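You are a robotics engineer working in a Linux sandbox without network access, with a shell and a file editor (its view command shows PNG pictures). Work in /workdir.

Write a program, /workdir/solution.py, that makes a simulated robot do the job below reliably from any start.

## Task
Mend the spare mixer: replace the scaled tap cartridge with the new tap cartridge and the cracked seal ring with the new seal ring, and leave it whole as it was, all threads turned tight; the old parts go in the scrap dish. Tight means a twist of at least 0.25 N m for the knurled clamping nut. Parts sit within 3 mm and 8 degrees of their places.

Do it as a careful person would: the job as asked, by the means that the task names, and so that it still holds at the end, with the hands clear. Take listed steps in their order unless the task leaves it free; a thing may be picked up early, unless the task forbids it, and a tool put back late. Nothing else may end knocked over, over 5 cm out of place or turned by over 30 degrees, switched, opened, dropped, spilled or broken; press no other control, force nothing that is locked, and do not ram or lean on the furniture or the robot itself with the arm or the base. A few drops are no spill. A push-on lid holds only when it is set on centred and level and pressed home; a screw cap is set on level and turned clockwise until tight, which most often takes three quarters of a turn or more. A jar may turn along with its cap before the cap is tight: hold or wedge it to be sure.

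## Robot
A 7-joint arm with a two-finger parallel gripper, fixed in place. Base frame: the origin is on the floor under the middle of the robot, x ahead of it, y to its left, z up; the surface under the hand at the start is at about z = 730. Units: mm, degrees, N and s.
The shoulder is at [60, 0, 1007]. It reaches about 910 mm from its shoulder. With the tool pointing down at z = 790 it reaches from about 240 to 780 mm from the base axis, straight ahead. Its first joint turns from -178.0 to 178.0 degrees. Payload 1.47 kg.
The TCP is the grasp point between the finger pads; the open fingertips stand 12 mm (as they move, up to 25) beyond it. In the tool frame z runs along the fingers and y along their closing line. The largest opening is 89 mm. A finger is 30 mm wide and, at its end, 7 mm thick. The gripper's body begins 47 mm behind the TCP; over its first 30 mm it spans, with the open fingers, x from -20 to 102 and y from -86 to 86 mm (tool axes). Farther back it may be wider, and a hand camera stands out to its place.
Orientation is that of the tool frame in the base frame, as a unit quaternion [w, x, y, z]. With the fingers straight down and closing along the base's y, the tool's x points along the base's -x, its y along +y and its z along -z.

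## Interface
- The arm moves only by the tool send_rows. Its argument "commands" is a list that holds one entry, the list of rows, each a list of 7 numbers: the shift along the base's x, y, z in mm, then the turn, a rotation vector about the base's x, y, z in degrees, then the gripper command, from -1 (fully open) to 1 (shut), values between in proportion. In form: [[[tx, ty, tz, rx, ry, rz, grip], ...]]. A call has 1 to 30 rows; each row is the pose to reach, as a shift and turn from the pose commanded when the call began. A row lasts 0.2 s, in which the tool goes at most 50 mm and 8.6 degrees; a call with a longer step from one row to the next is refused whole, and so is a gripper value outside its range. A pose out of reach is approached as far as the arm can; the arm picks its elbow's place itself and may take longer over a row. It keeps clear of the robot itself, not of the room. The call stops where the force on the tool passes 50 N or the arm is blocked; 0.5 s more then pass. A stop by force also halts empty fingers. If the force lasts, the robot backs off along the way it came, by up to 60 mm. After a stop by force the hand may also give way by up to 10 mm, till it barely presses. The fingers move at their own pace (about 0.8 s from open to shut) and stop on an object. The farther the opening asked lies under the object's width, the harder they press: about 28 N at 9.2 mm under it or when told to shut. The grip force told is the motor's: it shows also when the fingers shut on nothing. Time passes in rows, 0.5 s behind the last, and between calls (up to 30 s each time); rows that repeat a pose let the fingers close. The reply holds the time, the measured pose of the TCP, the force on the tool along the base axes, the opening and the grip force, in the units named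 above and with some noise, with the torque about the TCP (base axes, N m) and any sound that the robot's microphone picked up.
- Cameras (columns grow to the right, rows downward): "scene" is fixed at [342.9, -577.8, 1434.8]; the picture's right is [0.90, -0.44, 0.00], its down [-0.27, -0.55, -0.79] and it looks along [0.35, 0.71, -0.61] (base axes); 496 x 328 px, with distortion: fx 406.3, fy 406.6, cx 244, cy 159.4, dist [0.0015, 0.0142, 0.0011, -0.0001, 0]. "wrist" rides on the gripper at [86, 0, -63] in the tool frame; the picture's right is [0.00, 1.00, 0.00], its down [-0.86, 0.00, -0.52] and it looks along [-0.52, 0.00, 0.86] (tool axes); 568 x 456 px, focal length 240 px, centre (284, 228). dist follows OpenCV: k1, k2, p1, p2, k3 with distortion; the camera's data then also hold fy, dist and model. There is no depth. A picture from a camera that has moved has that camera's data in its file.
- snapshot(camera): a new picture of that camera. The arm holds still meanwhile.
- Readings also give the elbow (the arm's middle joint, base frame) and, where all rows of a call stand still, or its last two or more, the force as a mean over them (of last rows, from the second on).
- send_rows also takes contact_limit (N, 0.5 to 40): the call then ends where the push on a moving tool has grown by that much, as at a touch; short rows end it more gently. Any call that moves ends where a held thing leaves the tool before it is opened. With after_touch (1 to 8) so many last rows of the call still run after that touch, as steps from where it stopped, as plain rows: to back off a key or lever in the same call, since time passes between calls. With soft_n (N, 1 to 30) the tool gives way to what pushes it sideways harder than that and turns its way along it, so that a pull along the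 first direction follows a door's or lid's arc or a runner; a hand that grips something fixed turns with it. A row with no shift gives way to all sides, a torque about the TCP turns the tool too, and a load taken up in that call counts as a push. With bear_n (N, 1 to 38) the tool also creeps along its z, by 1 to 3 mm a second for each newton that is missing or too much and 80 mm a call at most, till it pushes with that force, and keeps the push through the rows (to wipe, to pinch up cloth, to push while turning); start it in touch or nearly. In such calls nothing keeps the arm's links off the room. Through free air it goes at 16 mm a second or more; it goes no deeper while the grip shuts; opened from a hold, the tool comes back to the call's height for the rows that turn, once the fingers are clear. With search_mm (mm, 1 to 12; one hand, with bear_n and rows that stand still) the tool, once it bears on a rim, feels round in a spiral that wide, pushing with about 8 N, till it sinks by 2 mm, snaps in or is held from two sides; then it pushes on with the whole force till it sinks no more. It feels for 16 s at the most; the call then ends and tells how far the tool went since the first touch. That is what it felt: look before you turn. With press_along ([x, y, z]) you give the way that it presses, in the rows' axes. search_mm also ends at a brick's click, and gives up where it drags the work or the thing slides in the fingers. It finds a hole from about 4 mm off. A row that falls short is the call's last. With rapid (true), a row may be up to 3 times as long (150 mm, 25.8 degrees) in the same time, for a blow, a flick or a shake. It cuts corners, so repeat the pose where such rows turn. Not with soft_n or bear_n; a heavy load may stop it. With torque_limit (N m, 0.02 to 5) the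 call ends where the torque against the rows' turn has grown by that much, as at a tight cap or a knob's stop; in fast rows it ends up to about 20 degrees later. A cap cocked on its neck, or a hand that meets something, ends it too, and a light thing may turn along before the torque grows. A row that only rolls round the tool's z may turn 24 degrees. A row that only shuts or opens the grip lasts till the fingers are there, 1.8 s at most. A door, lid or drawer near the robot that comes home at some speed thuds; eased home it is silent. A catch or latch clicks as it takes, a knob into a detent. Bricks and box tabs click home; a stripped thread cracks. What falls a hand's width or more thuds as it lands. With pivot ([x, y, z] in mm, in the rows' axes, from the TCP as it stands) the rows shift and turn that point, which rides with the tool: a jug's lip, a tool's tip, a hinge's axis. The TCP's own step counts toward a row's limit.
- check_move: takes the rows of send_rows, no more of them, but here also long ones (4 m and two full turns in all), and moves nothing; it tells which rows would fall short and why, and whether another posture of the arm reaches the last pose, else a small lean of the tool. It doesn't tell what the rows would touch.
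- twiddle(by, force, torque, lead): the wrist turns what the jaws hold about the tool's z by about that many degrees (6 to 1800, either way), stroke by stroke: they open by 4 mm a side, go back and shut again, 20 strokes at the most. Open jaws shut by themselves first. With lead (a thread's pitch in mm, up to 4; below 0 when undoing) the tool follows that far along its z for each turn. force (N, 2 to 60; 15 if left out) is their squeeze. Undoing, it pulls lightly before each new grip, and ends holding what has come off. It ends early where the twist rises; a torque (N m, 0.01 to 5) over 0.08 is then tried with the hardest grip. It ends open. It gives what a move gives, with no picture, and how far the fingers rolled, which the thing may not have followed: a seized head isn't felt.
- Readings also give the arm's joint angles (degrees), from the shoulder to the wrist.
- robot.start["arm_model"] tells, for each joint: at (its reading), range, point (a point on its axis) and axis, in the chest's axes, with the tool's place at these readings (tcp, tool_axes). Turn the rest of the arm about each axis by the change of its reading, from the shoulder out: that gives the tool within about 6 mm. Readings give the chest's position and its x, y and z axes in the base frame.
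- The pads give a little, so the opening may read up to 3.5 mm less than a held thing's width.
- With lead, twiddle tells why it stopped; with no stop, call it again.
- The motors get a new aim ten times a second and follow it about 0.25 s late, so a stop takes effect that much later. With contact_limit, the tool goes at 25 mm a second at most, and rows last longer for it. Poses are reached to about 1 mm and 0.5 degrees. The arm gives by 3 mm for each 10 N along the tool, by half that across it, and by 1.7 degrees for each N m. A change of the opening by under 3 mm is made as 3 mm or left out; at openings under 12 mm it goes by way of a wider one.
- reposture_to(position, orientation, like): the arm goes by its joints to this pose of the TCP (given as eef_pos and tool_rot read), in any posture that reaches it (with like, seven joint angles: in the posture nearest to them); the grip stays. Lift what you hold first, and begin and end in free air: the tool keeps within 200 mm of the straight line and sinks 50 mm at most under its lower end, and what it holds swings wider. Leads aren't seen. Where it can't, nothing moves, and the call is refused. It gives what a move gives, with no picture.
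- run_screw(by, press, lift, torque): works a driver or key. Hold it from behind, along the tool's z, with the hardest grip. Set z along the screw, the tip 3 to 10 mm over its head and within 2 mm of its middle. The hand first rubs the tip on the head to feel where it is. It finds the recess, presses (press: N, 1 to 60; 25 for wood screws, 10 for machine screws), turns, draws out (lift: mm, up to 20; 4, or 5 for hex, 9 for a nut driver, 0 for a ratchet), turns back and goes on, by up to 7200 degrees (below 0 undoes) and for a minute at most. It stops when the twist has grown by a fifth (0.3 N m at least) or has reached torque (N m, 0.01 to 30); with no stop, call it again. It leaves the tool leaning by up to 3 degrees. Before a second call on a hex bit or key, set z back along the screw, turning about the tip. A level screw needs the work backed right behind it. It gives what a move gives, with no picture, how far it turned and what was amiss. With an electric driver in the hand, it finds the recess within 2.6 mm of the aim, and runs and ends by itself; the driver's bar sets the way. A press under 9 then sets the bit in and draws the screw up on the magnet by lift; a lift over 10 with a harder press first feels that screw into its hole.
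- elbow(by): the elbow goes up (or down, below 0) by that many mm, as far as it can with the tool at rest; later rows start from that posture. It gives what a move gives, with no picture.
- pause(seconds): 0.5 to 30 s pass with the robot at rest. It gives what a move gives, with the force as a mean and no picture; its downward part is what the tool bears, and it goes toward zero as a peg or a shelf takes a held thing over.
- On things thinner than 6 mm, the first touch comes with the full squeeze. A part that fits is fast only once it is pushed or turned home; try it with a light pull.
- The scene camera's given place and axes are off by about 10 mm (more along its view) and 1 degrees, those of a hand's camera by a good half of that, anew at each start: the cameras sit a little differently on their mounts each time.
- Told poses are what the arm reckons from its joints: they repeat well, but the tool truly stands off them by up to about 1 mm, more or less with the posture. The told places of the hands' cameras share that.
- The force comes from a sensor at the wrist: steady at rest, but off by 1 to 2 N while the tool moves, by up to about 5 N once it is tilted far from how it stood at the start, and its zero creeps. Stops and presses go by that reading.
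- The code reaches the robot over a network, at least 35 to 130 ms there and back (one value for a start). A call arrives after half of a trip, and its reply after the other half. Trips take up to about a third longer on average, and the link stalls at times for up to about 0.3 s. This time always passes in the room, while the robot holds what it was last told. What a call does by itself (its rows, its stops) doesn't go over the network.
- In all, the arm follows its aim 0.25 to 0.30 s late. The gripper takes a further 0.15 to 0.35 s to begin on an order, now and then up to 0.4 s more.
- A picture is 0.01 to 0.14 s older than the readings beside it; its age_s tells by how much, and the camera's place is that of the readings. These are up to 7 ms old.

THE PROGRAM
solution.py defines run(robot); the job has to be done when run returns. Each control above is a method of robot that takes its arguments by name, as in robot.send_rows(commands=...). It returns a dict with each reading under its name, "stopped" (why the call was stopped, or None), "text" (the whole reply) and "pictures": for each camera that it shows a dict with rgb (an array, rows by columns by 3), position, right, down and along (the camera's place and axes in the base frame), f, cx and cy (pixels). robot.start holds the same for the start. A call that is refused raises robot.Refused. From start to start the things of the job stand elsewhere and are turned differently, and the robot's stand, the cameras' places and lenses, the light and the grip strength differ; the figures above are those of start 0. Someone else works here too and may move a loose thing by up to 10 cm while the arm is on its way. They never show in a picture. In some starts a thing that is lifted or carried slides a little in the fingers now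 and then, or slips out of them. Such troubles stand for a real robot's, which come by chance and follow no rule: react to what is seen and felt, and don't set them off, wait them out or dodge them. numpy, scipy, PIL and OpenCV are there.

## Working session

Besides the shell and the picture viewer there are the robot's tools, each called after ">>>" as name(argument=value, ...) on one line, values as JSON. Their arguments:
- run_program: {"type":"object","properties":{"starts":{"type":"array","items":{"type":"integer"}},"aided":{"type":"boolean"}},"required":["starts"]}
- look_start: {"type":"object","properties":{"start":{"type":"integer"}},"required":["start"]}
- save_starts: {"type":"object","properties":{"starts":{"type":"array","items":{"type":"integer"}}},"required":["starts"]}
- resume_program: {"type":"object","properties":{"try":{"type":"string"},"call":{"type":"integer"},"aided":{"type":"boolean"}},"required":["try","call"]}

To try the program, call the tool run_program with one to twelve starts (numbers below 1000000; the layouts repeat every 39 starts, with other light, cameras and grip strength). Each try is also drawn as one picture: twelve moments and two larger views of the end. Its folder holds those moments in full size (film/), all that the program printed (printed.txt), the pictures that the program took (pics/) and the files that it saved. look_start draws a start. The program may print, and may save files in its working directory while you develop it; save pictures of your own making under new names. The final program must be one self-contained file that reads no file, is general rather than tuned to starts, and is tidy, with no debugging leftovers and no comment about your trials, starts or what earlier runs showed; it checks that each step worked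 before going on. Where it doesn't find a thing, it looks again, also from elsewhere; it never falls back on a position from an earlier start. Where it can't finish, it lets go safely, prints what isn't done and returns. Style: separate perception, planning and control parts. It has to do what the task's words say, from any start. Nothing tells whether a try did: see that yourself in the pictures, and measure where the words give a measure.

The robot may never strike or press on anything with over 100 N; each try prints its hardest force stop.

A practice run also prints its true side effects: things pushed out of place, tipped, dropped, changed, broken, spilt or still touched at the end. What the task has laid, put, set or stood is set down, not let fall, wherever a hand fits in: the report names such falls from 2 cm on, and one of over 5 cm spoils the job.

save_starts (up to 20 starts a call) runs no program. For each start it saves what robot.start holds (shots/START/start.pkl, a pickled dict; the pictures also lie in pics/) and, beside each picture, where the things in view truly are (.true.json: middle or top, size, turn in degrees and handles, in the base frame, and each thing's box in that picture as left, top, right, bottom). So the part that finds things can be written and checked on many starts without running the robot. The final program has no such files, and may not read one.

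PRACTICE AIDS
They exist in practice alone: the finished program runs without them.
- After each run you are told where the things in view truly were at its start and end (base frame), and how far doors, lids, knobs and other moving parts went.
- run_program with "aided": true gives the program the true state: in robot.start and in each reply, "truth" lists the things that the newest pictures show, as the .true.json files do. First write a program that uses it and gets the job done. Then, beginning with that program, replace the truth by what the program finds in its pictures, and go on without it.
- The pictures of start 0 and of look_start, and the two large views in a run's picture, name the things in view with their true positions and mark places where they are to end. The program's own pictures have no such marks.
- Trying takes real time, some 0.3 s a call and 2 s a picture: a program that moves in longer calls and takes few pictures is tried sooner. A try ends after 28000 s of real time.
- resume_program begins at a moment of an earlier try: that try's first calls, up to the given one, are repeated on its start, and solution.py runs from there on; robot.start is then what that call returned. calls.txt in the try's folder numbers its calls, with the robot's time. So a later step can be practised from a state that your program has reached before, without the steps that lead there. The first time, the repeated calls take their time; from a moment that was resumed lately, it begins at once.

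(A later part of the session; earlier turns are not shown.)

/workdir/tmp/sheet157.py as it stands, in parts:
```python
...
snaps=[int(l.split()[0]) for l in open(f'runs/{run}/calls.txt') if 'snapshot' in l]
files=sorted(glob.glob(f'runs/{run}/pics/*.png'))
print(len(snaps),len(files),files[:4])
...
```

View /workdir/tmp/m234.png

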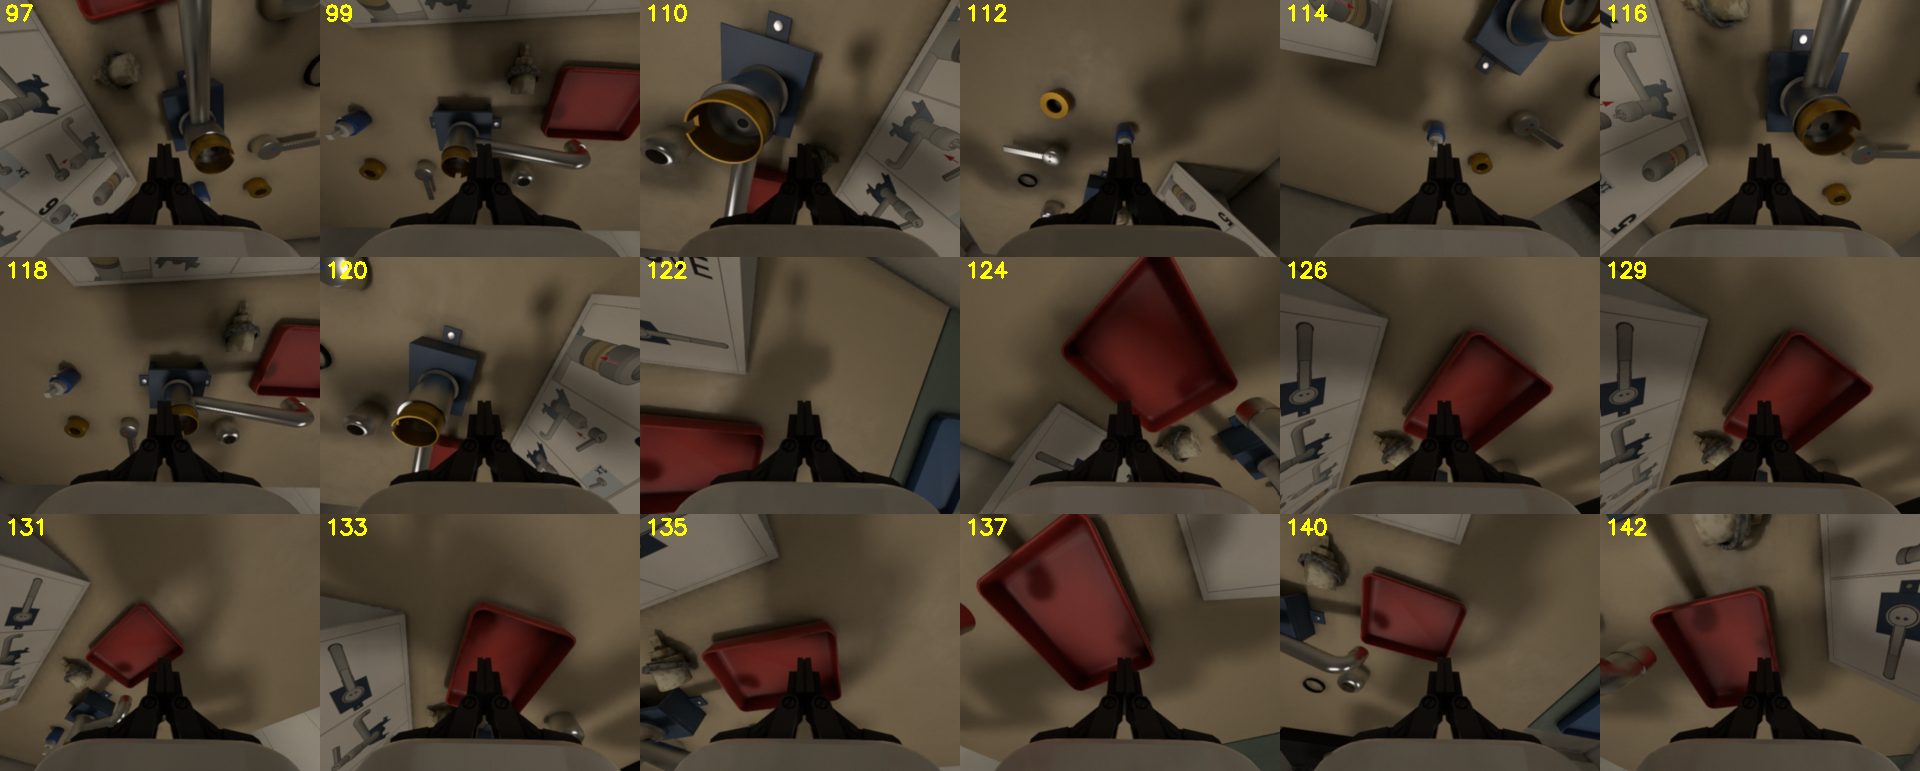

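View /workdir/tmp/m.png

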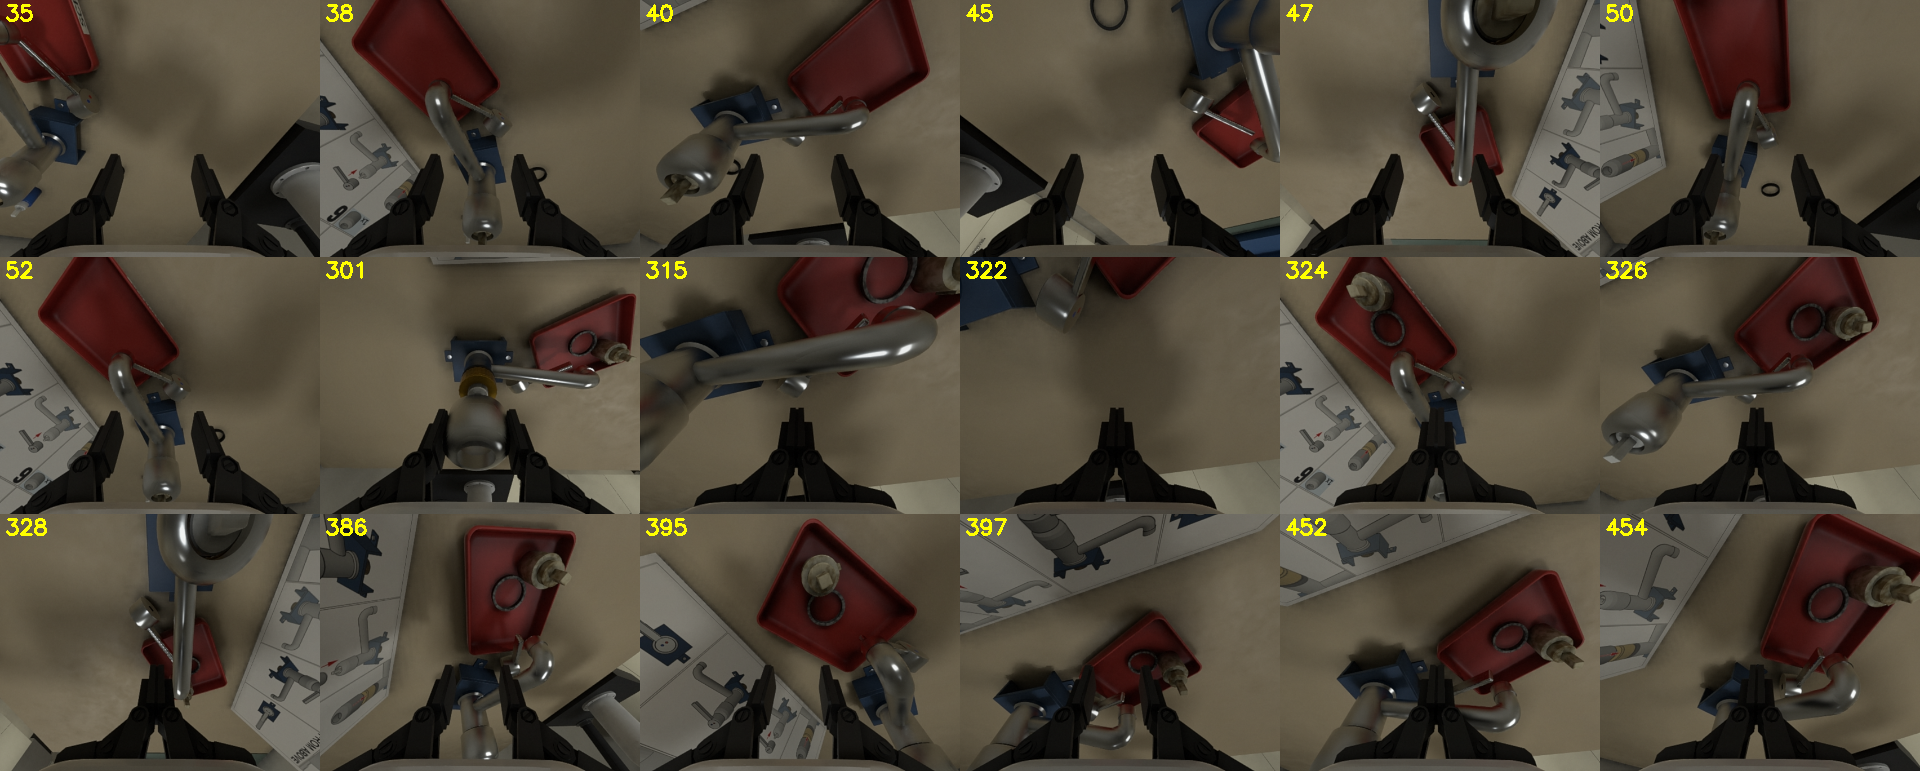

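```bash
cd /workdir; sed -n '105,369p' src/2_shapes.py; cat dev/debug.py
```

```text
def camera_shape():
    return [Block((76, -16, -66), (112, 16, -103)), Block((38, -6, -90), (80, 6, -130))]


# How the fingers take a part: the opening in the hold and on the way in, the height over its
# underside of upright fingertips and of a slanting pinch, the hand's turns about its axis, the
# slants in which it can be fitted and those in which it can be moved at all, how far beside its
# axis the hand is, how near the fingers come to the floor, how steep their closing line may get,
# and the frame in the part for which all this holds.
SLANTS = (30, -30, 45, -45)
ANY_SLANT = tuple(range(-165, 181, 15))
Grip = namedtuple("Grip", "width opening tips pinch spins fitting moving aside floor askew frame",
                  defaults=((0,), ANY_SLANT, 0.0, 2.0, 0.35, np.eye(4)))
ALL_ROUND = tuple(range(0, 360, 15))
SIDES = (0, 90, 180, 270)


def within(span):
    """The hand's turns that bring the closing line so near to the part's y axis."""
    return tuple(spin for spin in ALL_ROUND if abs(wrap(2 * spin)) <= 2 * span)


def high_up(grip, tips):
    """A grip with the fingertips this high, which needs less room but serves only to move the part."""
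    return grip._replace(tips=tips, fitting=(), moving=(0,))


HANDLE_GRIP = Grip(44, 64, 3, 12, within(30))
SKIRT_GRIP = Grip(44, 60, 3, 8, ALL_ROUND, (), (180, 165, -165, 150, -150, 135, -135))
FACE_GRIPS = [Grip(25.2, 42, 26, 35, (0, 180), (), (0, 15, -15, 30, -30), askew=0.85,
                   frame=shift(0, 0, 12.7) @ turn(side, 0, 0) @ shift(0, 0, -21.9)) for side in (90, -90)]
DOME_GRIP = Grip(52.6, 72, 5.5, 16, ALL_ROUND)
NUT_GRIP = Grip(47, 64, 4.5, 12, ALL_ROUND)
BODY_GRIP = Grip(34.7, 54, 29, 24, tuple(spin + 90 for spin in within(45)))
END_GRIPS = [BODY_GRIP._replace(pinch=pinch, fitting=(), moving=(75, -75, 90, -90, 105, -105)) for pinch in (8, 39)]
STEM_GRIP = Grip(9.4, 26, 52, 59, SIDES, (0,), (0,))
ROUND_GRIP = Grip(47.4, 62, 1.5, 4, ALL_ROUND)
# An empty ring gives way, so it is taken by its wall.  A whole finger would wedge in its bore:
# the hand slants and dips only a corner in.
WALL_GRIP = Grip(5.6, 22, 0, 3, ALL_ROUND, (18, -18), (18, -18, *SLANTS), 20.7, 0.5)


# How a ring can rest round a standing cartridge: its tilt, how far aside and how high its middle is,
# and how readily that is believed.  It is hooked on the shoulder or the rib, lies on the mixer's
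# neck, or lies on the floor.
Perch = namedtuple("Perch", "tilt aside height odds")
HANGING = Perch(33, 4, 31.5, 1.0)
HOOKED = (HANGING, Perch(24, 3, 30, 0.9), Perch(17, 6, 38, 0.9), Perch(2, 8, 42, 0.9))
ON_NECK = (Perch(14, 2, 25, 0.9), Perch(0, 0, 30, 0.8))
ON_FLOOR = (Perch(0, 1.5, 4, 1.0),)


def perched(cartridge, direction, perch=HANGING):
    """The pose of a ring that hangs down from a cartridge in this direction."""
    return (upright(*cartridge[:3, 3], direction) @ shift(perch.aside, 0, perch.height)
            @ turn(0, perch.tilt, 0) @ shift(0, 0, -4))


def ring_height(ring, cartridge):
    """How far up a standing cartridge the top of a ring's bore is; None if the ring is not round it."""
    if ring.pose is None or cartridge.pose is None or tilt_of(cartridge.pose) > 20:
        return None
    middle = apply(inverse(cartridge.pose), ring.middle)
    return middle[2] + 20.4 * np.sin(np.radians(tilt_of(ring.pose))) if np.hypot(*middle[:2]) < 15 else None


def lies_in_ring(cartridge, ring):
    """Whether a cartridge has fallen over with its ring still round it."""
    if ring.pose is None or cartridge.pose is None or tilt_of(cartridge.pose) < 50:
        return False
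    middle = apply(inverse(cartridge.pose), ring.middle)
    return np.hypot(*middle[:2]) < 12 and 0 < middle[2] < 55 and abs(ring.pose[:3, 2] @ cartridge.pose[:3, 2]) > 0.6


class Thing:
    """Something on the table, with the pose that it is believed to have (None if unknown)."""

    def __init__(self, name, shape, colour, face=(), grips=(), seat=None, period=360, tumbles=(), poised=()):
        """The face is a set of points that show the colour, and the seat is its height in the mixer.

        Its outline repeats with the period as it turns.  The tumbles are the turns that lay it in
        the other ways in which it can rest.  It is put down in those on its way to standing, or
        better poised in a way from which it rolls on.
        """
        self.name, self.shape, self.colour, self.face = name, shape, colour, face
        self.grips, self.seat = grips, seat
        self.skin = skin_of(shape, 8)
        self.centre = (self.skin.min(axis=0) + self.skin.max(axis=0)) / 2
        self.radius = float(np.linalg.norm(self.skin - self.centre, axis=1).max())
        self.round = all(isinstance(solid, Lathe) for solid in shape)
        self.period = 1 if self.round else period
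        self.standing, *self.tumbled = (self.laid(turned) for turned in (np.eye(4), *tumbles))
        self.poised = [self.laid(turned) for turned in poised]
        self.rests = [self.standing, *self.poised, *self.tumbled]
        self.pose, self.last_place, self.last_yaw = None, None, 0.0

    def laid(self, turned):
        """Its pose over a point of the table when it is turned like this."""
        pose = turned @ shift(0, 0, -self.centre[2])
        return shift(0, 0, -apply(pose, self.skin)[:, 2].min()) @ pose

    def yaws(self, pose):
        """The turns about the vertical in which it looks different when it lies like this."""
        if 10 < tilt_of(pose) < 170:
            return range(-180, 180, 12)
        return range(-(self.period // 20) * 10, (self.period + 1) // 2, 10)

    @property
    def middle(self):
        return apply(self.pose, self.centre)

    @property
    def points(self):
        return apply(self.pose, self.skin)


def gaps(points, things, limit):
    """Each point's distance to the nearest of the things, up to a limit."""
    gap = np.full(len(points), float(limit))
    for thing in things:
        near = np.flatnonzero(((points - thing.middle) ** 2).sum(axis=1) < (thing.radius + limit) ** 2)
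        for solid in thing.shape if len(near) else ():
            local = apply(inverse(thing.pose @ solid.pose), points[near])
            gap[near] = np.minimum(gap[near], solid.distance(local))
    return gap


class World:
    """All that is known of the table and of what is on it."""

    def __init__(self):
        stand = lattice((-40, -32, 32, 40), (-32, -16, 0, 16, 32), (38.6,))
        paper = apply(turn(0, CARD_LEAN, 0), lattice((0,), range(-195, 196, 30), (15, 50, 90)))
        tray = lattice(range(-66, 67, 22), range(-45, 46, 18), (DISH_FLOOR,))
        rubber = circles((22, 0), (23.6, 4), (22, 8))
        shell = circles((16, 40.6), (20, 38.7), (26.6, 20), (26.6, 8), (18, 29.3))
        on_side, on_head, on_rib = turn(0, 90, 0), turn(180, 0, 0), turn(-90, 0, 0) @ turn(0, 0, 150)
        on_lever, lever_up = ([turn(0, dip, 0) @ turn(side, 0, 0) for side in (90, -90)] for dip in (8.7, -60))
        in_ring = turn(-84, 0, 0)
        keyed = dict(seat=92, period=90)
        self.mixer = Thing("mixer", mixer_shape(), "blue", stand)
        self.card = Thing("card", card_shape(), "grey", paper)
        self.dish = Thing("scrap dish", dish_shape(), "red", tray, period=180)
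        self.handle = Thing("handle", handle_shape(), "chrome", (),
                            [HANDLE_GRIP, high_up(HANDLE_GRIP, 12), *FACE_GRIPS, SKIRT_GRIP], 146,
                            tumbles=[*on_lever, on_head], poised=[turn(42, 0, 0), turn(-42, 0, 0), *lever_up])
        self.dome = Thing("dome cover", dome_shape(), "chrome", shell,
                          [DOME_GRIP, high_up(DOME_GRIP, 16)], 104, tumbles=[on_side, on_head])
        self.nut = Thing("clamping nut", nut_shape(), "brass", circles((23.4, 12), (18, 23)),
                         [NUT_GRIP, high_up(NUT_GRIP, 13)], 111, tumbles=[on_side, on_head])
        self.old_cartridge = Thing("scaled cartridge", cartridge_shape(), "mottled",
                                   circles((17.3, 12), (17.3, 30), (15, SHOULDER), (12, 45), (6, 50)),
                                   [BODY_GRIP, STEM_GRIP, *END_GRIPS], tumbles=[on_rib, in_ring], **keyed)
        self.new_cartridge = Thing("new cartridge", cartridge_shape(), "blue", circles((17.3, 30), (15, SHOULDER)),
                                   [BODY_GRIP, STEM_GRIP], tumbles=[on_rib], **keyed)
        self.old_ring = Thing("cracked ring", ring_shape(), "worn", rubber, [WALL_GRIP], 102, tumbles=[on_side])
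        self.new_ring = Thing("new ring", ring_shape(), "dark", rubber, [WALL_GRIP], 102, tumbles=[on_side])
        self.things = list(vars(self).values())
        outer = [solid for part in (self.dome, self.handle)
                 for solid in placed(part.shape, shift(0, 0, part.seat))]
        self.whole = Thing("whole mixer", mixer_shape() + outer, "blue", stand)
        self.astray = set()
        self.mistakes, self.misses, self.leads = [], [], {}

    def assembled_at(self, pose):
        self.mixer.pose = pose
        for part in (self.handle, self.dome, self.nut, self.old_ring, self.old_cartridge):
            self.note_seated(part)

    def note_seated(self, part):
        part.pose = None
        self.place(part, self.seat(part))

    def place(self, thing, pose):
        """Note where a thing is.  It has turned no more than it must have; a dish takes its contents along."""
        if thing.pose is not None and max(tilt_of(pose), tilt_of(thing.pose)) < 45:
            turned = wrap(heading(pose[:3, 0]) - heading(thing.pose[:3, 0]))
            pose = pose @ turn(0, 0, -thing.period * round(turned / thing.period))
        if thing is self.dish and thing.pose is not None:
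            for part in filter(self.in_dish, self.known(thing)):
                self.place(part, pose @ inverse(thing.pose) @ part.pose)
        thing.pose, thing.last_place, thing.last_yaw = pose, apply(pose, thing.centre), heading(pose[:3, 0])
        self.astray.discard(thing)
        self.leads.pop(thing, None)

    def doubt(self, part, pose):
        """Note that a part has to be looked for, which was last at this pose."""
        self.place(part, pose)
        self.astray.add(part)

    def misses_at(self, tool):
        """How often the hand has failed at about this pose."""
        return sum(is_near(tool, miss, 120, 20) for miss in self.misses)

    def supposing(self, part, pose):
        """Copies of a part and of the world, in which it has this pose."""
        moved, world = copy.copy(part), copy.copy(self)
        moved.pose, world.things = pose, [moved if thing is part else thing for thing in self.things]
        return moved, world

    def partner(self, ring):
        """The cartridge that a ring goes with; None for other things."""
        return {self.old_ring: self.old_cartridge, self.new_ring: self.new_cartridge}.get(ring)

    def known(self, *left_out):
        return [thing for thing in self.things if thing.pose is not None and thing not in left_out]

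    def around(self, *left_out):
        """The shapes and poses of the other things."""
        return [(thing.shape, thing.pose) for thing in self.known(*left_out)]

    def seat(self, part):
        return self.mixer.pose @ shift(0, 0, part.seat)

    def is_seated(self, part):
        return part.pose is not None and apart(part.pose, self.seat(part)) < 4 and tilt_of(part.pose) < 8

    def off_axis(self, point):
        """The level distance from the mixer's axis."""
        return float(np.linalg.norm((point - self.mixer.pose[:3, 3])[:2]))

    def on_mixer(self, thing):
        if thing is self.mixer or thing.pose is None:
            return thing is self.mixer
        return self.off_axis(thing.pose[:3, 3]) < 40 and thing.pose[2, 3] > TABLE + 80

    def stack(self):
        """The mixer and the parts that are on it."""
        return [thing for thing in self.known() if self.on_mixer(thing)]

    def loose(self):
        return [thing for thing in self.known(self.card) if not self.on_mixer(thing)]

    def in_dish(self, thing):
        return thing.pose is not None and self.within_dish(thing.middle) > 3 and thing.middle[2] < TABLE + 60

    def within_dish(self, points):
        """How far inside the dish's walls the points are, seen from above."""
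        if self.dish.pose is None:
            return np.full(np.shape(points)[:-1], -np.inf)
        return ((77.5, 57.5) - np.abs(apply(inverse(self.dish.pose), points)[..., :2])).min(axis=-1)

    def within_area(self, points):
        """How far the points are inside the work area: round the mixer, and about within reach."""
        reach = np.linalg.norm((points - SHOULDER_AT)[..., :2], axis=-1)
        inside = np.minimum(930 - reach, 2 * (reach - 230))
        if self.mixer.pose is None:
            return inside
        return np.minimum(inside, WORK_RADIUS - np.linalg.norm((points - self.mixer.pose[:3, 3])[..., :2], axis=-1))

    def floor_at(self, point):
        return TABLE + DISH_FLOOR * float(self.within_dish(point) > 0)

    def has_room(self, thing, pose):
        """Whether a thing can lie like this: on the table, not inside another, and not ruled out."""
        middle = apply(pose, thing.centre)
        if sum(other is thing and is_near(pose, false, 12, 15) for other, false in self.mistakes) > 1:
            return False
        rings, cartridges = (self.old_ring, self.new_ring), (self.old_cartridge, self.new_cartridge)
        nested = rings if thing in cartridges else cartridges if thing in rings else ()
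        others = [other for other in self.known(thing, *nested)
                  if not (thing is self.dish and self.in_dish(other))]
        return (self.within_area(middle) > (150 if thing is self.whole else 0)
                and gaps(apply(pose, thing.skin), others, 1).min() > -5 and gaps(middle[None], others, 1)[0] > -3)


# ---------------- development overlay ----------------
import pickle, time, traceback
STRESS, SEED, CAP = 0, 0, 1000
np.set_printoptions(precision=1, suppress=True, linewidth=220)
NAMES = {"handle": "tap handle", "dome cover": "dome cover", "clamping nut": "knurled clamping nut", "cracked ring": "cracked seal ring",
         "new ring": "new seal ring", "scaled cartridge": "scaled tap cartridge", "new cartridge": "new tap cartridge", "scrap dish": "scrap dish"}
DBG = dict(calls=0, truth={}, pics=0, depth=0, log=[], t0=time.process_time())
TRACE = open('trace.txt', 'w')
def say(*a): print(f"{DBG['calls']:4d}", " " * DBG['depth'], *a, file=TRACE, flush=True)
class Spy:
    def __init__(s, r):
        s.r, s.start, s.Refused = r, r.start, r.Refused
        s.see(r.start); s.rng = np.random.default_rng(int(np.asarray(r.start['pictures'].get('wrist', {'rgb': 0})['rgb']).sum()) + SEED)
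    def see(s, reply):
        if reply.get('pictures'):
            DBG['truth'] = {t['name']: t for t in reply.get('truth') or []}
    def __getattr__(s, name):
        def call(**k):
            if DBG['calls'] > CAP: raise SystemExit
            load = 'job' in DBG and DBG['job'].fitter.load
            if (STRESS and name == 'send_rows' and load and not set(k) - {'commands'} and k['commands'][0][0][6] == 1
                    and np.linalg.norm(k['commands'][0][-1][:3]) > 10 and s.rng.random() < STRESS and DBG.get('drops', 0) < 5):
                DBG['drops'] = DBG.get('drops', 0) + 1
                rows = k['commands'][0]; rows = rows[:s.rng.integers(1, len(rows) + 1)]
                w = s.r.send_rows(commands=[rows])['width']
                s.r.send_rows(commands=[[[0] * 6 + [1 - 2 * (w + 7) / 89]] * 3])
                reply = dict(s.r.send_rows(commands=[[[0] * 6 + [1]] * 2])); DBG['calls'] += 3
                reply['stopped'] = 'left the tool'; say('INDUCED DROP', [t.name for t in load], np.array(reply['eef_pos']), 'w', reply['width'])
                return reply
            reply = getattr(s.r, name)(**k); DBG['calls'] += 1; s.see(reply)
            if name != 'snapshot':
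                ex = [l.split('; the commanded')[0].replace('the force on the tool changed by as much as was asked', 'touch') for l in reply['text'].split('\n') if l.split(':')[0] not in ('time_s', 'eef_pos', 'tool_rot', 'contact_force', 'wrist_torque', 'width', 'gripper_force', 'elbow', 'chest position', 'chest axes', 'joint angles', 'mean force', 'stops so far') and not l.startswith('joints allow')]
                if ex or DBG.get("all"): say('  *', name, {a: b for a, b in k.items() if a != 'commands'}, np.array(reply['eef_pos']), 'F', np.array(reply['contact_force']), 'w', reply['width'], 'j %.0f %.0f %.0f' % tuple(reply['joint angles'][i] for i in (0, 2, 6)), ' | '.join(ex)[:200])
            return reply
        return call
def truth_of(thing):
    for n, t in DBG['truth'].items():
        if n == NAMES.get(thing.name) or (thing.name == 'clamping nut' and 'nut' in n): return t
def versus(thing, pose):
    if pose is None: return 'none'
    mid = apply(pose, thing.centre); s = f"{mid} yaw {heading(pose[:3, 0]):.0f} tilt {tilt_of(pose):.0f}"
    t = truth_of(thing)
    if t:
        c = np.array(t.get('centre', t.get('top'))); e = mid - c
        if thing.name == 'scrap dish': e[2] = 0
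        s += f" | err {e} truth yaw {t['yaw']:.0f} tilt {t.get('tilt')}" + (' BADEST' if np.linalg.norm(e) > 3 else '')
    return s
def trace(cls, name, after=None, before=None):
    old = getattr(cls, name)
    def new(self, *a, **k):
        if before is not False: say(name, *[x.name for x in a if isinstance(x, Thing)])
        DBG['depth'] += 1
        try: r = old(self, *a, **k)
        except Trouble as e:
            if not getattr(e, 'told', 0): say('TROUBLE', type(e).__name__, e, 'at', getattr(self, 'arm', self).tool[:3, 3], 'w', getattr(self, 'arm', self).width); e.told = 1
            raise
        except Exception as e:
            if not getattr(e, 'told', 0): say('CRASHED', traceback.format_exc()[-900:]); e.told = 1
            raise
        finally: DBG['depth'] -= 1
        if after: after(self, r, *a)
        return r
    setattr(cls, name, new)
def wrapf(name, after):
    old = globals()[name]
    def new(*a, **k):
        t = time.process_time(); r = old(*a, **k); after(r, time.process_time() - t, *a); return r
    globals()[name] = new
_view = Camera.view
def view(self, picture, tool, opening, load=()):
    v = _view(self, picture, tool, opening, load); v.index = DBG['calls']
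    w = DBG['job'].world
    DBG['log'].append(dict(call=DBG['calls'], tool=tool, opening=opening, mount=self.mount, table=self.table_colour, load=[(t.name, h) for t, h in load],
                           poses={t.name: t.pose for t in w.things}, truth=DBG['truth']))
    pickle.dump(DBG['log'], open('log.pkl', 'wb'))
    return v
Camera.view = view
SC = []
wrapf('poses_on_table', lambda r, t, *a: SC.append('%.2f' % best_of(r).score))
def said_locate(r, t, thing, views, world, *a):
    say('locate', thing.name, [v.index for v in views], '/'.join(SC), versus(thing, r[0].pose if r else None), '%.1fs' % t); SC.clear()
wrapf('locate', said_locate)
wrapf('search_card', lambda r, t, *a: (say('card', SC, apply(r[0], (62.8, 0, 134)), '%.0f' % heading(r[0][:3, 0]), '%.1fs' % t), SC.clear()))
wrapf('ring_on', lambda r, t, c, ring, perches, expected, views, o: say('ring on', ring.name, [v.index for v in views], '%.2f' % r.score, 'dir %.0f exp' % heading(r.pose[:3, 2]), expected and round(expected), 'z %.0f' % (r.pose - c)[2, 3], versus(ring, r.pose)))
wrapf('ring_round', lambda r, t, c, ring, views, o: say('ring round', [v.index for v in views], '%.2f' % r.score, apply(inverse(c) @ r.pose, (0, 0, 4)), versus(ring, r.pose), '%.1fs' % t))
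wrapf('pose_on_mixer', lambda r, t, part, yaw, views, w: say('on mixer', part.name, [v.index for v in views], '%.2f' % r.score, versus(part, r.pose).replace('BADEST', 'bad'), '%.1fs' % t))
wrapf('held_pose', lambda r, t, part, tool, hold, view, others: say('hold', 'SLID %s' % (inverse(tool) @ r.pose - hold)[:3, 3] if apart(r.pose, tool @ hold) > 0.01 else 'kept', '%.2f' % r.score, versus(part, r.pose)))
wrapf('propped_sighting', lambda r, t, part, *a: r.pose is not None and say('propped', part.name, '%.2f' % r.score, versus(part, r.pose).replace('BADEST', 'bad'), '%.1fs' % t))
wrapf('ring_is_seated', lambda r, t, *a: say('ring seated', r, [(n[:3], np.array(x['centre']), x['tilt']) for n, x in DBG['truth'].items() if 'ring' in n and x['centre'][2] > 800]))
wrapf('keyed_pose', lambda r, t, c, views, o: say('rib %.2f at %.0f' % (r.score, heading(r.pose[:3, 0])), len(views)))
wrapf('shoving', lambda r, t, *a: say('shoving', r and (r[1][:3, 3], (r[-1] - r[1])[:3, 3], round(lean_of(r[1]))), '%.1fs' % t))
wrapf('transfer', lambda r, t, *a: say('transfer', None if r is None else f"w {r[0].width} lean {lean_of(r[1]):.0f} roll {posture(r[1]).roll:.0f}", '%.1fs' % t))
trace(Fitter, 'survey', lambda s, r: say('mixer', s.world.mixer.pose[:3, 3], '%.1f' % heading(s.world.mixer.pose[:3, 0]), 'mount', s.camera.mount[:3, 3]))
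trace(Fitter, 'grasp', lambda s, r, *a: say(' held w', s.arm.width, s.arm.tool[:3, 3], 'lean %.0f j7 %.0f/%.0f' % (lean_of(s.arm.tool), s.arm.roll, posture(s.arm.tool).roll)))
trace(Fitter, 'find_rib', lambda s, r, c: say(' rib', versus(c, c.pose)))
trace(Fitter, 'lower_onto', lambda s, r, tool, *a: say(' lowered', r, (s.arm.tool - tool)[:3, 3]))
for n in ('take', 'put', 'found_on_cartridge', 'found_by_mixer', 'lead_down', 'review', 'set_on', 'let_go', 'hop_down', 'shove'): trace(Fitter, n)
trace(Fitter, 'key_in', lambda s, r, *a: say(' keyed', (s.arm.tool - a[0])[:3, 3]))
trace(Fitter, 'confirmed', lambda s, r, t, seen: seen and (say(' confirmed', r, '/'.join(SC), versus(t, t.pose if r else None)), SC.clear()), before=False)
trace(Job, 'handle_offset', lambda s, r: say(' offset %.1f' % r, versus(s.world.handle, s.world.handle.pose)))
wrapf('handle_near', lambda r, t, h, p, *a: say('lever %.2f turned %.1f' % (r.score, heading((inverse(p) @ r.pose)[:3, 0]))))
trace(Job, 'tighten', lambda s, r: say(' turned', round(r)))
trace(Arm, 'untwist', lambda s, r: say(' joints', s.joints))
for n in ('go', 'find'): trace(Fitter, n, before=False)
for n in ('take_off', 'take_out_old_parts', 'scrap_old_parts', 'insert', 'fit_ring', 'fit_nut', 'press_on', 'check_dish', 'check_mixer', 'stand_back', 'shift_aside', 'scrap', 'lay_pair'): trace(Job, n)
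_init = Job.__init__
def init(self, robot):
    DBG['job'] = self; _init(self, robot)
Job.__init__ = init
_run = run
def run(robot):
    try: _run(Spy(robot))
    except SystemExit: print('Not done: CAP')
    except Exception: print('CRASH', traceback.format_exc()[-600:]); say('CRASH', traceback.format_exc())
    import resource
    say('cpu %.0f s, mem %.0f MB' % (time.process_time() - DBG['t0'], resource.getrusage(resource.RUSAGE_SELF).ru_maxrss / 1024))
```

```bash
cd /workdir; dev/build.sh; echo "CAP = 235" >> solution.py; sed -n '300,556p' src/3_perception.py
```

```text
def fitted(thing, guesses, spread, views, others, axes=np.eye(4)):
    """The sightings that come of fitting each guess; the spread counts along the given axes."""
    poses = [fit(thing.shape, guess, views, spread, others, shift(apply(guess, thing.centre) - axes[:3, 3]) @ axes)[0]
             for guess in guesses]
    return [Sighting(pose, likeness(thing, pose, views, others)[0]) for pose in poses]


def best_of(sightings):
    return max(sightings, key=lambda seen: seen.score, default=Sighting(None, -1.0))


def wholeness(thing, pose, views, others):
    """How well both of a thing's main solids show: some straight edge may pass for one of them."""
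    product = 1.0
    for index in (0, 1):
        rest, scores = thing.shape[:index] + thing.shape[index + 1:], [np.full(10, 0.15)]
        for view in views:
            points, normals = view.outline([thing.shape[index]], pose, [(rest, pose), *others])
            scores.append(view.agreement(view.project(apply(pose, points)), normals, 0.5))
        product *= max(0.0, np.concatenate(scores).mean())
    return np.sqrt(product)


def plainness(thing, pose, views, world):
    """The likeness of a loose thing, on a scale that is the same for all things."""
    others = world.around(thing)
    score = likeness(thing, pose, views, others)[0]
    if thing is world.handle:
        score = min(score, wholeness(thing, pose, views, others))
    return score * FAINTNESS.get(thing.colour, 1.0)


def poses_on_table(thing, guesses, reach, views, world):
    """Sightings of a thing that lies within this reach of one of the guesses."""
    size = min((view.pixel_size(guess[:3, 3]) for view in views for guess in guesses), default=1.0)
    others = world.around(thing)
    guesses = likeliest(thing, guesses, grid(reach, max(1.5 * size, reach / 20)), views, others,
                        odds=lambda pose: np.sqrt(in_sight(thing, pose, views, others)) if thing.grips else 1.0)
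    if thing.round:
        guesses += likeliest(thing, guesses, grid(14 * size, 0.7 * size), views, others, 0.5)
    elif thing.grips:
        guesses = [likeliest(thing, [turned_about(guess, guess[:3, 3], (0, 0, yaw)) for yaw in range(-9, 10, 3)],
                             grid(6 * size, size), views, others)[0] for guess in guesses]
    return [Sighting(pose, plainness(thing, pose, views, world))
            for pose, _ in fitted(thing, guesses, ON_TABLE, views, others)
            if thing is world.card or world.has_room(thing, pose)]


def patches(points, weights, size):
    """The middles of the heaviest clusters among points on the table."""
    cell = 5.0
    edges = np.arange(-1200, 1201, cell)
    counts = np.histogram2d(points[:, 0], points[:, 1], (edges, edges), weights=weights)[0]
    density = cv2.GaussianBlur(counts, (0, 0), 0.6 * size / cell)
    peaks = np.argwhere((density == cv2.dilate(density, np.ones((5, 5), np.uint8))) & (density > 0.001))
    peaks = peaks[np.argsort(-density[tuple(peaks.T)])][:8]
    return [np.r_[edges[peak] + cell / 2, TABLE] for peak in peaks]


def in_sight(thing, pose, views, others):
    """The largest share of a thing at this pose that a picture has in full sight."""
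    points = apply(pose, thing.skin[::3])
    return max(np.mean(view.shows(points) & ~hidden_by([*view.hand, *others], points, view.eye)) for view in views)


def search_table(thing, views, world, near=None, anyhow=True):
    """The best sighting of a thing wherever the pictures show its colour.

    It most likely stands upright and is near the given point; where its turn does not show, it has kept it.
    """
    others, size = world.around(thing), min(thing.radius, 55)
    views = [view.without(others) for view in views]
    spots = np.vstack([view.spots(thing.colour, TABLE + min(thing.centre[2], 25), others) for view in views])
    spots = spots[world.within_area(spots) > 10]

    def is_off(points):
        return 0 * points[..., 0] if near is None else ramp(np.linalg.norm((points - near)[..., :2], axis=-1), 130, 300)
    places = [(*place[:2], TABLE if thing is world.dish else world.floor_at(place))
              for place in patches(spots, 1 - 0.9 * is_off(spots), size)]
    sightings = []
    for rest in (thing.standing, *(thing.tumbled if anyhow else ())):
        poses = [upright(*place, thing.last_yaw + yaw) @ rest for place in places for yaw in thing.yaws(rest)]
        for pose, score in poses_on_table(thing, poses, size, views, world):
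            odds = ramp(in_sight(thing, pose, views, others), 0.2, 0.6) * (1 - 0.35 * is_off(pose[:3, 3]))
            sightings.append(Sighting(pose, score * odds * (1.0 if rest is thing.standing else 0.9)))
    return best_of(sightings)


def sighting_near(thing, pose, views, world):
    """The best sighting of a thing that lies about like this."""
    guesses = [turned_about(pose, apply(pose, thing.centre), (0, 0, yaw)) for yaw in thing.yaws(pose) if abs(yaw) <= 40]
    return best_of(poses_on_table(thing, guesses, 8, views, world))


def leans(tilts):
    """Level rotation vectors: none, and each of the tilts in all directions."""
    return [0 * UP] + [tilt * level(way) for tilt in tilts for way in range(0, 360, 30)]


def propped_sighting(part, place, views, world):
    """The best sighting of a part that is about at this place, but lies on another thing or leans on it."""
    things, others = world.known(part), world.around(part)
    if not part.grips or gaps(place[None], things, 100)[0] > part.radius + 15:
        return best_of([])
    views, aside, guesses = [view.without(others) for view in views], np.arange(-9, 9.1, 1.5), []
    for rest in (part.standing, *part.tumbled):
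        centred = shift(-apply(rest, part.centre) * (1, 1, 0)) @ rest
        flat = [upright(*place[:2], TABLE, yaw) @ centred for yaw in part.yaws(rest)]
        guess = likeliest(part, flat, lattice(2 * aside, 2 * aside, (0, 4, 8, 12)), views, others, 2.0)[0]
        tilted = [turned_about(guess, apply(guess, part.centre), lean) for lean in leans((6, 12, 19, 26, 34))]
        grounded = [shift(0, 0, TABLE - apply(pose, part.skin)[:, 2].min()) @ pose for pose in tilted]
        guesses += likeliest(part, grounded, lattice(aside, aside, range(0, 9, 2)), views, others)[:3]
    return best_of(Sighting(pose, plainness(part, pose, views, world))
                   for pose, _ in fitted(part, guesses, ANYHOW, views, others)
                   if world.has_room(part, pose) and gaps(apply(pose, part.skin), things, 6).min() < 6)


def close_sighting(thing, pose, views, world):
    """The best sighting of a thing that is about where this pose has it, however it lies."""
    place = apply(pose, thing.centre)
    seen = best_of([search_table(thing, views, world, place), sighting_near(thing, pose, views, world)])
    return seen if seen.score >= PLAIN else best_of([seen, propped_sighting(thing, place, views, world)])


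def locate(thing, views, world, least=SURE):
    """Sightings of a loose thing, best first: where it is thought to be, and elsewhere with at least this score."""
    near = far = best_of([])
    if thing.pose is not None and not world.on_mixer(thing):
        near = sighting_near(thing, thing.pose, views, world)
    if near.score < PLAIN:
        far = search_table(thing, views, world, thing.last_place, near.score < 0.3 or tilt_of(near.pose) > 30)
    return [far] * int(far.score >= max(least, near.score + 0.08)) + [near] * int(near.score >= min(least, LIKELY))


def showing_through(part, pose, views, things):
    """How well the pictures show those edges of the things that the part would hide at this pose."""
    scores = [np.zeros(20)]
    for view, thing in itertools.product(views, things):
        others = [(other.shape, other.pose) for other in things if other is not thing]
        points, normals = view.outline(thing.shape, thing.pose, others)
        points = apply(thing.pose, points)
        behind = hidden_by([(part.shape, pose)], points, view.eye)
        scores.append(view.agreement(view.project(points[behind]), normals[behind], 0.5))
    return max(0.0, float(np.concatenate(scores).mean()))


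def pose_on_mixer(part, yaw, views, world):
    """The best sighting of a part that rests somehow on top of the mixer, turned by about this yaw."""
    middle = world.seat(part)[:3, 3] + part.centre[2] * UP
    guesses = [shift(middle) @ turn(lean) @ upright(0, 0, -part.centre[2], yaw + more)
               for lean in leans((12, 24, 36, 48)) for more in ((0,) if part.round else (-20, 0, 20))]
    aside = np.arange(-9, 9.1, 1.5)
    shifts = lattice(aside, aside, np.arange(0, max(168 - part.seat, 25), 1.5))
    stack = [thing for thing in world.stack() if thing is not part]
    others = world.around(part)
    sightings = fitted(part, likeliest(part, guesses, shifts, views, others), ANYHOW, views, others)
    return best_of(Sighting(pose, score - 0.5 * showing_through(part, pose, views, stack)) for pose, score in sightings)


def held_pose(part, tool, hold, view, others):
    """A sighting of a held part: as it was taken, unless it has plainly slid in the fingers."""
    guesses = [tool @ turned_about(hold, (0, 0, 15), (0, tilt, 0)) for tilt in range(-30, 31, 5)]
    shifts = lattice(spread_over(-5, 5, 0.8), (0,), spread_over(-8, 13, 0.8)) @ tool[:3, :3].T
    slid = best_of(fitted(part, likeliest(part, guesses, shifts, [view], others), IN_HAND, [view], others, tool))
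    kept = likeness(part, tool @ hold, [view], others, grid(0.7, 0.7) @ view.camera[:3, :3].T).max()
    unlikely = 0.01 * max(0.0, np.linalg.norm(turn_between(tool @ hold, slid.pose)) - 15)
    return slid if slid.score - unlikely > max(SURE, kept + 0.12) else Sighting(tool @ hold, kept)


def handle_near(handle, pose, spread, views, others):
    """A sighting of the handle at about this pose, from which its lever may have swung by some degrees."""
    return best_of(fitted(handle, [pose @ turn(0, 0, yaw) for yaw in range(-6, 7, 3)], spread, views, others))


def search_card(views, world):
    """Look for the card, which faces the robot from somewhere behind the mixer."""
    mixer = world.mixer.pose[:3, 3]
    ahead = upright(*mixer, heading(mixer))
    poses = [ahead @ upright(130, aside, 0, yaw) for aside in (-200, 0, 200) for yaw in range(-45, 46, 4)]
    return best_of(poses_on_table(world.card, poses, 110, views, world))


def rib_contrast(pose, views, others):
    """How plainly a blue cartridge's pale rib shows where this pose has it; None if that side is not seen."""
    rib, contrasts = heading(-pose[:3, 1]), []
    points = np.array([pose[:3, 3] + radius * level(rib + aside) + UP * z
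                       for aside, radius in ((-20, 17.3), (0, 19.0), (20, 17.3)) for z in (29, 32, 35, 37)])
    for view in views:
        if (abs(wrap(rib - heading(view.eye - pose[:3, 3]))) < 55 and view.shows(points).all()
                and not hidden_by([*view.hand, *others], points, view.eye).any()):
            one, middle, other = read_at(view.blueness, view.project(points)).reshape(3, -1).mean(axis=1)
            contrasts.append(min(one, other) - middle)
    return max(contrasts, default=None)


def keyed_pose(cartridge, views, others):
    """A standing cartridge's pose with its rib where it shows, or else out of sight; and how plainly it shows."""
    def merit(pose):
        contrast = rib_contrast(pose, views, others)
        return (0.25 if contrast is None else contrast) + 2 * likeness(cartridge, pose, views, others)[0]
    guess = max((cartridge.pose @ turn(0, 0, side + more) for side in SIDES for more in range(-16, 17, 4)), key=merit)
    return Sighting(fit(cartridge.shape, guess, views, ON_TABLE, others, guess)[0],
                    rib_contrast(guess, views, others) or 0.0)


def ring_is_seated(mixer, views):
    """Whether the top of the mixer's brass neck shows all round, and something else right under it."""
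    bare, covered = [], []
    for view in views:
        towards = heading(view.eye - mixer.pose[:3, 3])
        upper, lower = (view.project(np.array([[mixer.pose[:3, 3] + 20 * level(towards + aside) + UP * z
                                                for z in heights] for aside in range(-45, 46, 15)]))
                        for heights in ((113.5, 115, 116.5), (104, 105.5, 107)))
        darker = ramp(read_at(view.light, upper).mean(axis=1) - read_at(view.light, lower).mean(axis=1), 0.25, 0.6)
        bare.append(read_at(view.paint("brass"), upper).mean())
        covered.append(np.maximum(darker, 1 - read_at(view.paint("brass"), lower).mean(axis=1)).mean())
    return min(bare) > 0.8 and min(covered) > 0.6


def evenness(ring, pose, views, others, shifts):
    """How nearly a ring would be of one colour at this pose, for each of the shifts: 1 at best."""
    skin = apply(pose, circles((22, 0), (23.6, 2), (23.6, 6), (22, 8), (20.4, 2), (20.4, 6)))
    spreads = []
    for view in views:
        points = skin[view.shows(skin) & ~hidden_by([(ring.shape, pose), *view.hand, *others], skin, view.eye)]
        if len(points):
            pixels = view.project_shifted(points, shifts)
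            colours = np.stack([read_at(part, pixels) for part in (view.light, view.blueness, view.redness)], -1)
            offsets = (colours - np.median(colours, axis=1, keepdims=True)) * (1, 2, 2)
            spreads.append(np.linalg.norm(offsets, axis=2).clip(0, 0.7).mean(axis=1))
    return np.exp(-2 * np.mean(spreads, axis=0)) if spreads else 0.0


def ring_round(cartridge, ring, views, others):
    """The best sighting of a ring round a cartridge that lies at this pose."""
    guesses = [cartridge @ shift(0, 0, height) @ turn(lean) @ shift(0, 0, -4)
               for height in range(4, 50, 5) for lean in leans((14, 28))]
    aside = np.arange(-3, 3.1, 1.5)
    guesses = likeliest(ring, guesses, lattice(aside, aside, (0, 1.5, 3, 4.5)), views, others)
    return best_of(fitted(ring, guesses, ANYHOW, views, others))


def ring_on(cartridge, ring, perches, expected, views, others):
    """The best sighting of a ring on one of its perches; it may be expected to hang in some direction."""
    aside = (-1.5, -0.5, 0.5, 1.5)
    shifts, best = lattice(aside, aside, (-2, -1, 0, 1, 2)), (-np.inf, None)
    for perch in perches:
        for direction in range(0, 360, 10) if perch.aside else (0,):
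            pose = perched(cartridge, direction, perch)
            scores = likeness(ring, pose, views, others, shifts)
            merits = scores * evenness(ring, pose, views, others, shifts) * perch.odds
            if expected is not None and perch.tilt:
                merits *= 0.9 + 0.1 * np.cos(np.radians(direction - expected))
            if merits.max() > best[0]:
                best = merits.max(), Sighting(shift(shifts[merits.argmax()]) @ pose, scores[merits.argmax()])
    return best[1]
```

>>> run_program(starts=[234,235], aided=true)

```text
start 234: the program ran to its end; ended at 590 s after 236 calls; force stops 0; side effects: none; picture: runs/109_start234/film.png
truly, at the start (base frame, mm): new tap cartridge middle [674.0, 258.0, 764.0], turned 98.0 degrees; new seal ring middle [471.0, 36.0, 734.0], turned 53.0 degrees; dome cover middle [665.0, 58.0, 854.0], turned -90.0 degrees; tap handle middle [665.0, 19.0, 889.0], turned -90.0 degrees; scrap dish top [706.0, -168.0, 734.0], turned -92.0 degrees
truly, at the end (base frame, mm): new tap cartridge middle [664.0, 58.0, 856.0], turned -90.0 degrees; new seal ring middle [665.0, 58.0, 836.0], turned 54.0 degrees; knurled clamping nut middle [540.0, 283.0, 742.0], turned 143.0 degrees; dome cover middle [540.0, -68.0, 750.0], turned -150.0 degrees; tap handle middle [502.0, 155.0, 743.0], turned -177.0 degrees; scaled tap cartridge middle [719.0, -138.0, 768.0], turned -152.0 degrees; cracked seal ring middle [707.0, -183.0, 738.0], turned 152.0 degrees; scrap dish top [706.0, -168.0, 734.0], turned -92.0 degrees; scrap dish middle [706.0, -168.0, 744.0], turned -92.0 degrees; tap leaflet middle [921.0, 2.0, 863.0], turned -87.0 degrees
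Not done: CAP

start 235: the program ran to its end; ended at 587 s after 236 calls; force stops 0; side effects: none; picture: runs/109_start235/film.png
truly, at the start (base frame, mm): new tap cartridge middle [714.0, 239.0, 764.0], turned -175.0 degrees; new seal ring middle [506.0, 96.0, 734.0], turned 70.0 degrees; dome cover middle [615.0, 8.0, 854.0], turned -90.0 degrees; tap handle middle [615.0, -31.0, 889.0], turned -90.0 degrees; scrap dish top [632.0, -182.0, 734.0], turned -67.0 degrees
truly, at the end (base frame, mm): new tap cartridge middle [614.0, 8.0, 856.0], turned -91.0 degrees; new seal ring middle [619.0, 7.0, 854.0], turned 136.0 degrees; knurled clamping nut middle [690.0, 133.0, 742.0], turned 109.0 degrees; dome cover middle [589.0, 182.0, 750.0], turned -60.0 degrees; tap handle middle [431.0, -62.0, 743.0], turned -151.0 degrees; scaled tap cartridge middle [645.0, -143.0, 768.0], turned -126.0 degrees; cracked seal ring middle [638.0, -194.0, 738.0], turned -149.0 degrees; scrap dish top [632.0, -181.0, 734.0], turned -67.0 degrees; scrap dish middle [632.0, -181.0, 744.0], turned -67.0 degrees; tap leaflet middle [862.0, -129.0, 863.0], turned -88.0 degrees
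Setback while trying to take the dome cover off: the part slipped out of the fingers.
Setback while trying to put the old parts in the scrap dish: the part slipped out of the fingers.
Not done: CAP
```

```bash
cd /workdir; sed -i "s|files=sorted(glob.glob(f'runs/{run}/pics/\*.png'))|files=sorted(glob.glob(f'runs/{run}/pics/*.png'),key=lambda f:(int(f.split('/')[-1].split('_')[0]),f))|" tmp/sheet157.py; python3 tmp/sheet157.py 108_start234 99,110,112,114,116,118,120,122,124,126,129,131,133,135,137,140,142,144; grep -n "take_out_old\|let_go\|put \|grasp" runs/109_start234/trace.txt | head -20; cat tmp/e6.py; cat src/5_control.py | sed -n 1,129p
```

```text
1001 1003 ['runs/108_start234/pics/000_scene.png', 'runs/108_start234/pics/000_wrist.png', 'runs/108_start234/pics/002_wrist.png', 'runs/108_start234/pics/006_wrist.png']
10:  20   grasp handle
20:  35   grasp dome cover
28:  49   grasp clamping nut
38:  87  take_out_old_parts
39:  87   grasp cracked ring
42:  96  take_out_old_parts
46: 100   grasp scaled cartridge
54: 115  take_out_old_parts
60: 119   grasp scaled cartridge
71: 135    grasp cracked ring
83: 152     grasp scaled cartridge
94: 167     grasp cracked ring
106: 182     grasp scaled cartridge
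123: 198    grasp new cartridge
133: 211    grasp new ring
145: 225    grasp new ring
CAP=200
def exp(job,f,arm,world):
    for p in (world.old_cartridge, world.old_ring):
        world.doubt(p, upright(592,-93,880)); p.pose=None; f.fallen.add(p)
    job.nut_threaded=False
    for s in job.steps()[4:6]+job.steps()[12:13]:
        say('STEP',s.words, job.persist(s))
    T('scaled','cracked','dish')


# =====================================================================================
# Control
# =====================================================================================

class Lost(Trouble):
    """The part left the fingers."""


class Arm:
    """The arm and its gripper, moved by poses.  The aim is the pose that was last commanded."""

    ROWS = 30
    WIDEST = 89.0

    def __init__(self, robot):
        self.robot, self.sounds = robot, []
        self.note(robot.start)
        self.aim, self.grip = self.tool, -1.0

    def note(self, reply):
        self.tool = shift(np.array(reply["eef_pos"], float))
        self.tool[:3, :3] = Rotation.from_quat(np.roll(reply["tool_rot"], -1)).as_matrix()
        self.width, self.joints = reply["width"], reply["joint angles"]
        self.force = np.array(reply["contact_force"], float)
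        self.text, self.stopped = reply["text"], reply["stopped"] or ""
        self.sounds += re.findall(r"\b(snap|pop)\b", self.text)

    @property
    def roll(self):
        return self.joints[6]

    def is_at(self, pose, near=1.1):
        return is_near(self.tool, pose, near, near)

    def call(self, control, **arguments):
        try:
            self.note(getattr(self.robot, control)(**arguments))
        except self.robot.Refused as refusal:
            raise Trouble(f"the robot refused a move: {refusal}") from refusal

    def pause(self):
        self.call("pause", seconds=1.0)

    def picture(self):
        return self.robot.snapshot(camera="wrist")["pictures"]["wrist"]

    def send(self, rows, **options):
        """Run rows of a shift and a turn, and tell whether they ran to their end."""
        rows = np.array(rows, float)
        self.call("send_rows", commands=[[[*row, self.grip] for row in rows.tolist()]], **options)
        whole = not (self.stopped or "out of reach" in self.text or "bear_n" in options)
        if whole:
            self.aim = shift(self.aim[:3, 3] + rows[-1, :3]) @ turn(rows[-1, 3:]) @ shift(-self.aim[:3, 3]) @ self.aim
        elif "row's line" in self.stopped and np.abs(rows[:, 3:]).max() < 0.01:
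            along = unit(rows[-1, :3])
            self.aim = shift(along * (along @ (self.tool - self.aim)[:3, 3])) @ self.aim
        else:
            self.aim = self.tool
        if "left the tool" in self.stopped:
            raise Lost("the part slipped out of the fingers")
        return whole

    def move(self, poses, **options):
        """Go through the poses, and tell whether the last was reached without a stop."""
        while poses:
            rows = [np.r_[(pose - self.aim)[:3, 3], turn_between(self.aim, pose)] for pose in poses[:self.ROWS]]
            rows = list(itertools.takewhile(lambda row: np.linalg.norm(row[3:]) < 160, rows))
            if not self.send(rows, **options):
                return False
            poses = poses[len(rows):]
        return True

    def follow(self, legs):
        """Go along legs through free air, slowing down at their ends."""
        whole = self.move([pose for leg in legs for pose in leg + 2 * leg[-1:]])
        if "force" in self.stopped or "blocked" in self.stopped:
            raise Trouble("the hand met something on its way")
        if not self.is_at(self.aim):
            self.aim = self.tool
        return whole

    def feel(self, goal, limit, step=1.5):
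        """Go straight to the goal but stop at a touch, and tell whether the way was free."""
        return self.move(line(self.aim, goal, step=step), contact_limit=limit)

    def lift(self, height, step=5.0):
        return self.move(line(self.aim, shift(0, 0, height) @ self.aim, step=step))

    def wriggle(self, height):
        """Go up while twisting to and fro."""
        self.send([(0, 0, rise, 0, 0, twist) for rise in np.linspace(0.2, 1, 5) * height
                   for twist in (6, 6, 0, -6, -6, 0)], contact_limit=25)

    def open(self, width):
        grip = float(np.clip(1 - 2 * width / self.WIDEST, -1, 1))
        if grip != self.grip:
            self.grip = grip
            self.send(np.zeros((2, 6)))

    def shut(self):
        self.open(0)

    def spin(self, angle, rise=0.0, step=20.0, **options):
        """Roll an upright tool, anticlockwise from above, and tell whether it went all the way."""
        shares = np.linspace(0, 1, min(self.ROWS, int(abs(angle) / step) + 1) + 1)[1:]
        return self.send([(0, 0, share * rise, 0, 0, share * angle) for share in shares], **options)

    def search(self, force, width):
        """Bear down on a rim and feel round for the hole."""
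        self.send(np.zeros((3, 6)), bear_n=force, search_mm=width, press_along=[0, 0, -1])

    @property
    def is_twisted(self):
        """Whether the shoulder has come to face backwards, where it soon meets its stop."""
        return abs(self.joints[2]) > 100

    def untwist(self):
        """Change to the usual posture, which needs free air all round the tool."""
        turned = np.roll(Rotation.from_matrix(self.tool[:3, :3]).as_quat(), 1)
        self.call("reposture_to", position=self.tool[:3, 3].tolist(), orientation=turned.tolist(),
                  like=[heading(self.tool[:3, 3] - SHOULDER_AT), 0, 0, 95, 0, 90, self.roll])
        self.aim = self.tool

    def raise_elbow(self):
        if abs(self.joints[2]) > 25:
            self.call("elbow", by=200)
            self.aim = self.aim if self.is_at(self.aim) else self.tool
```

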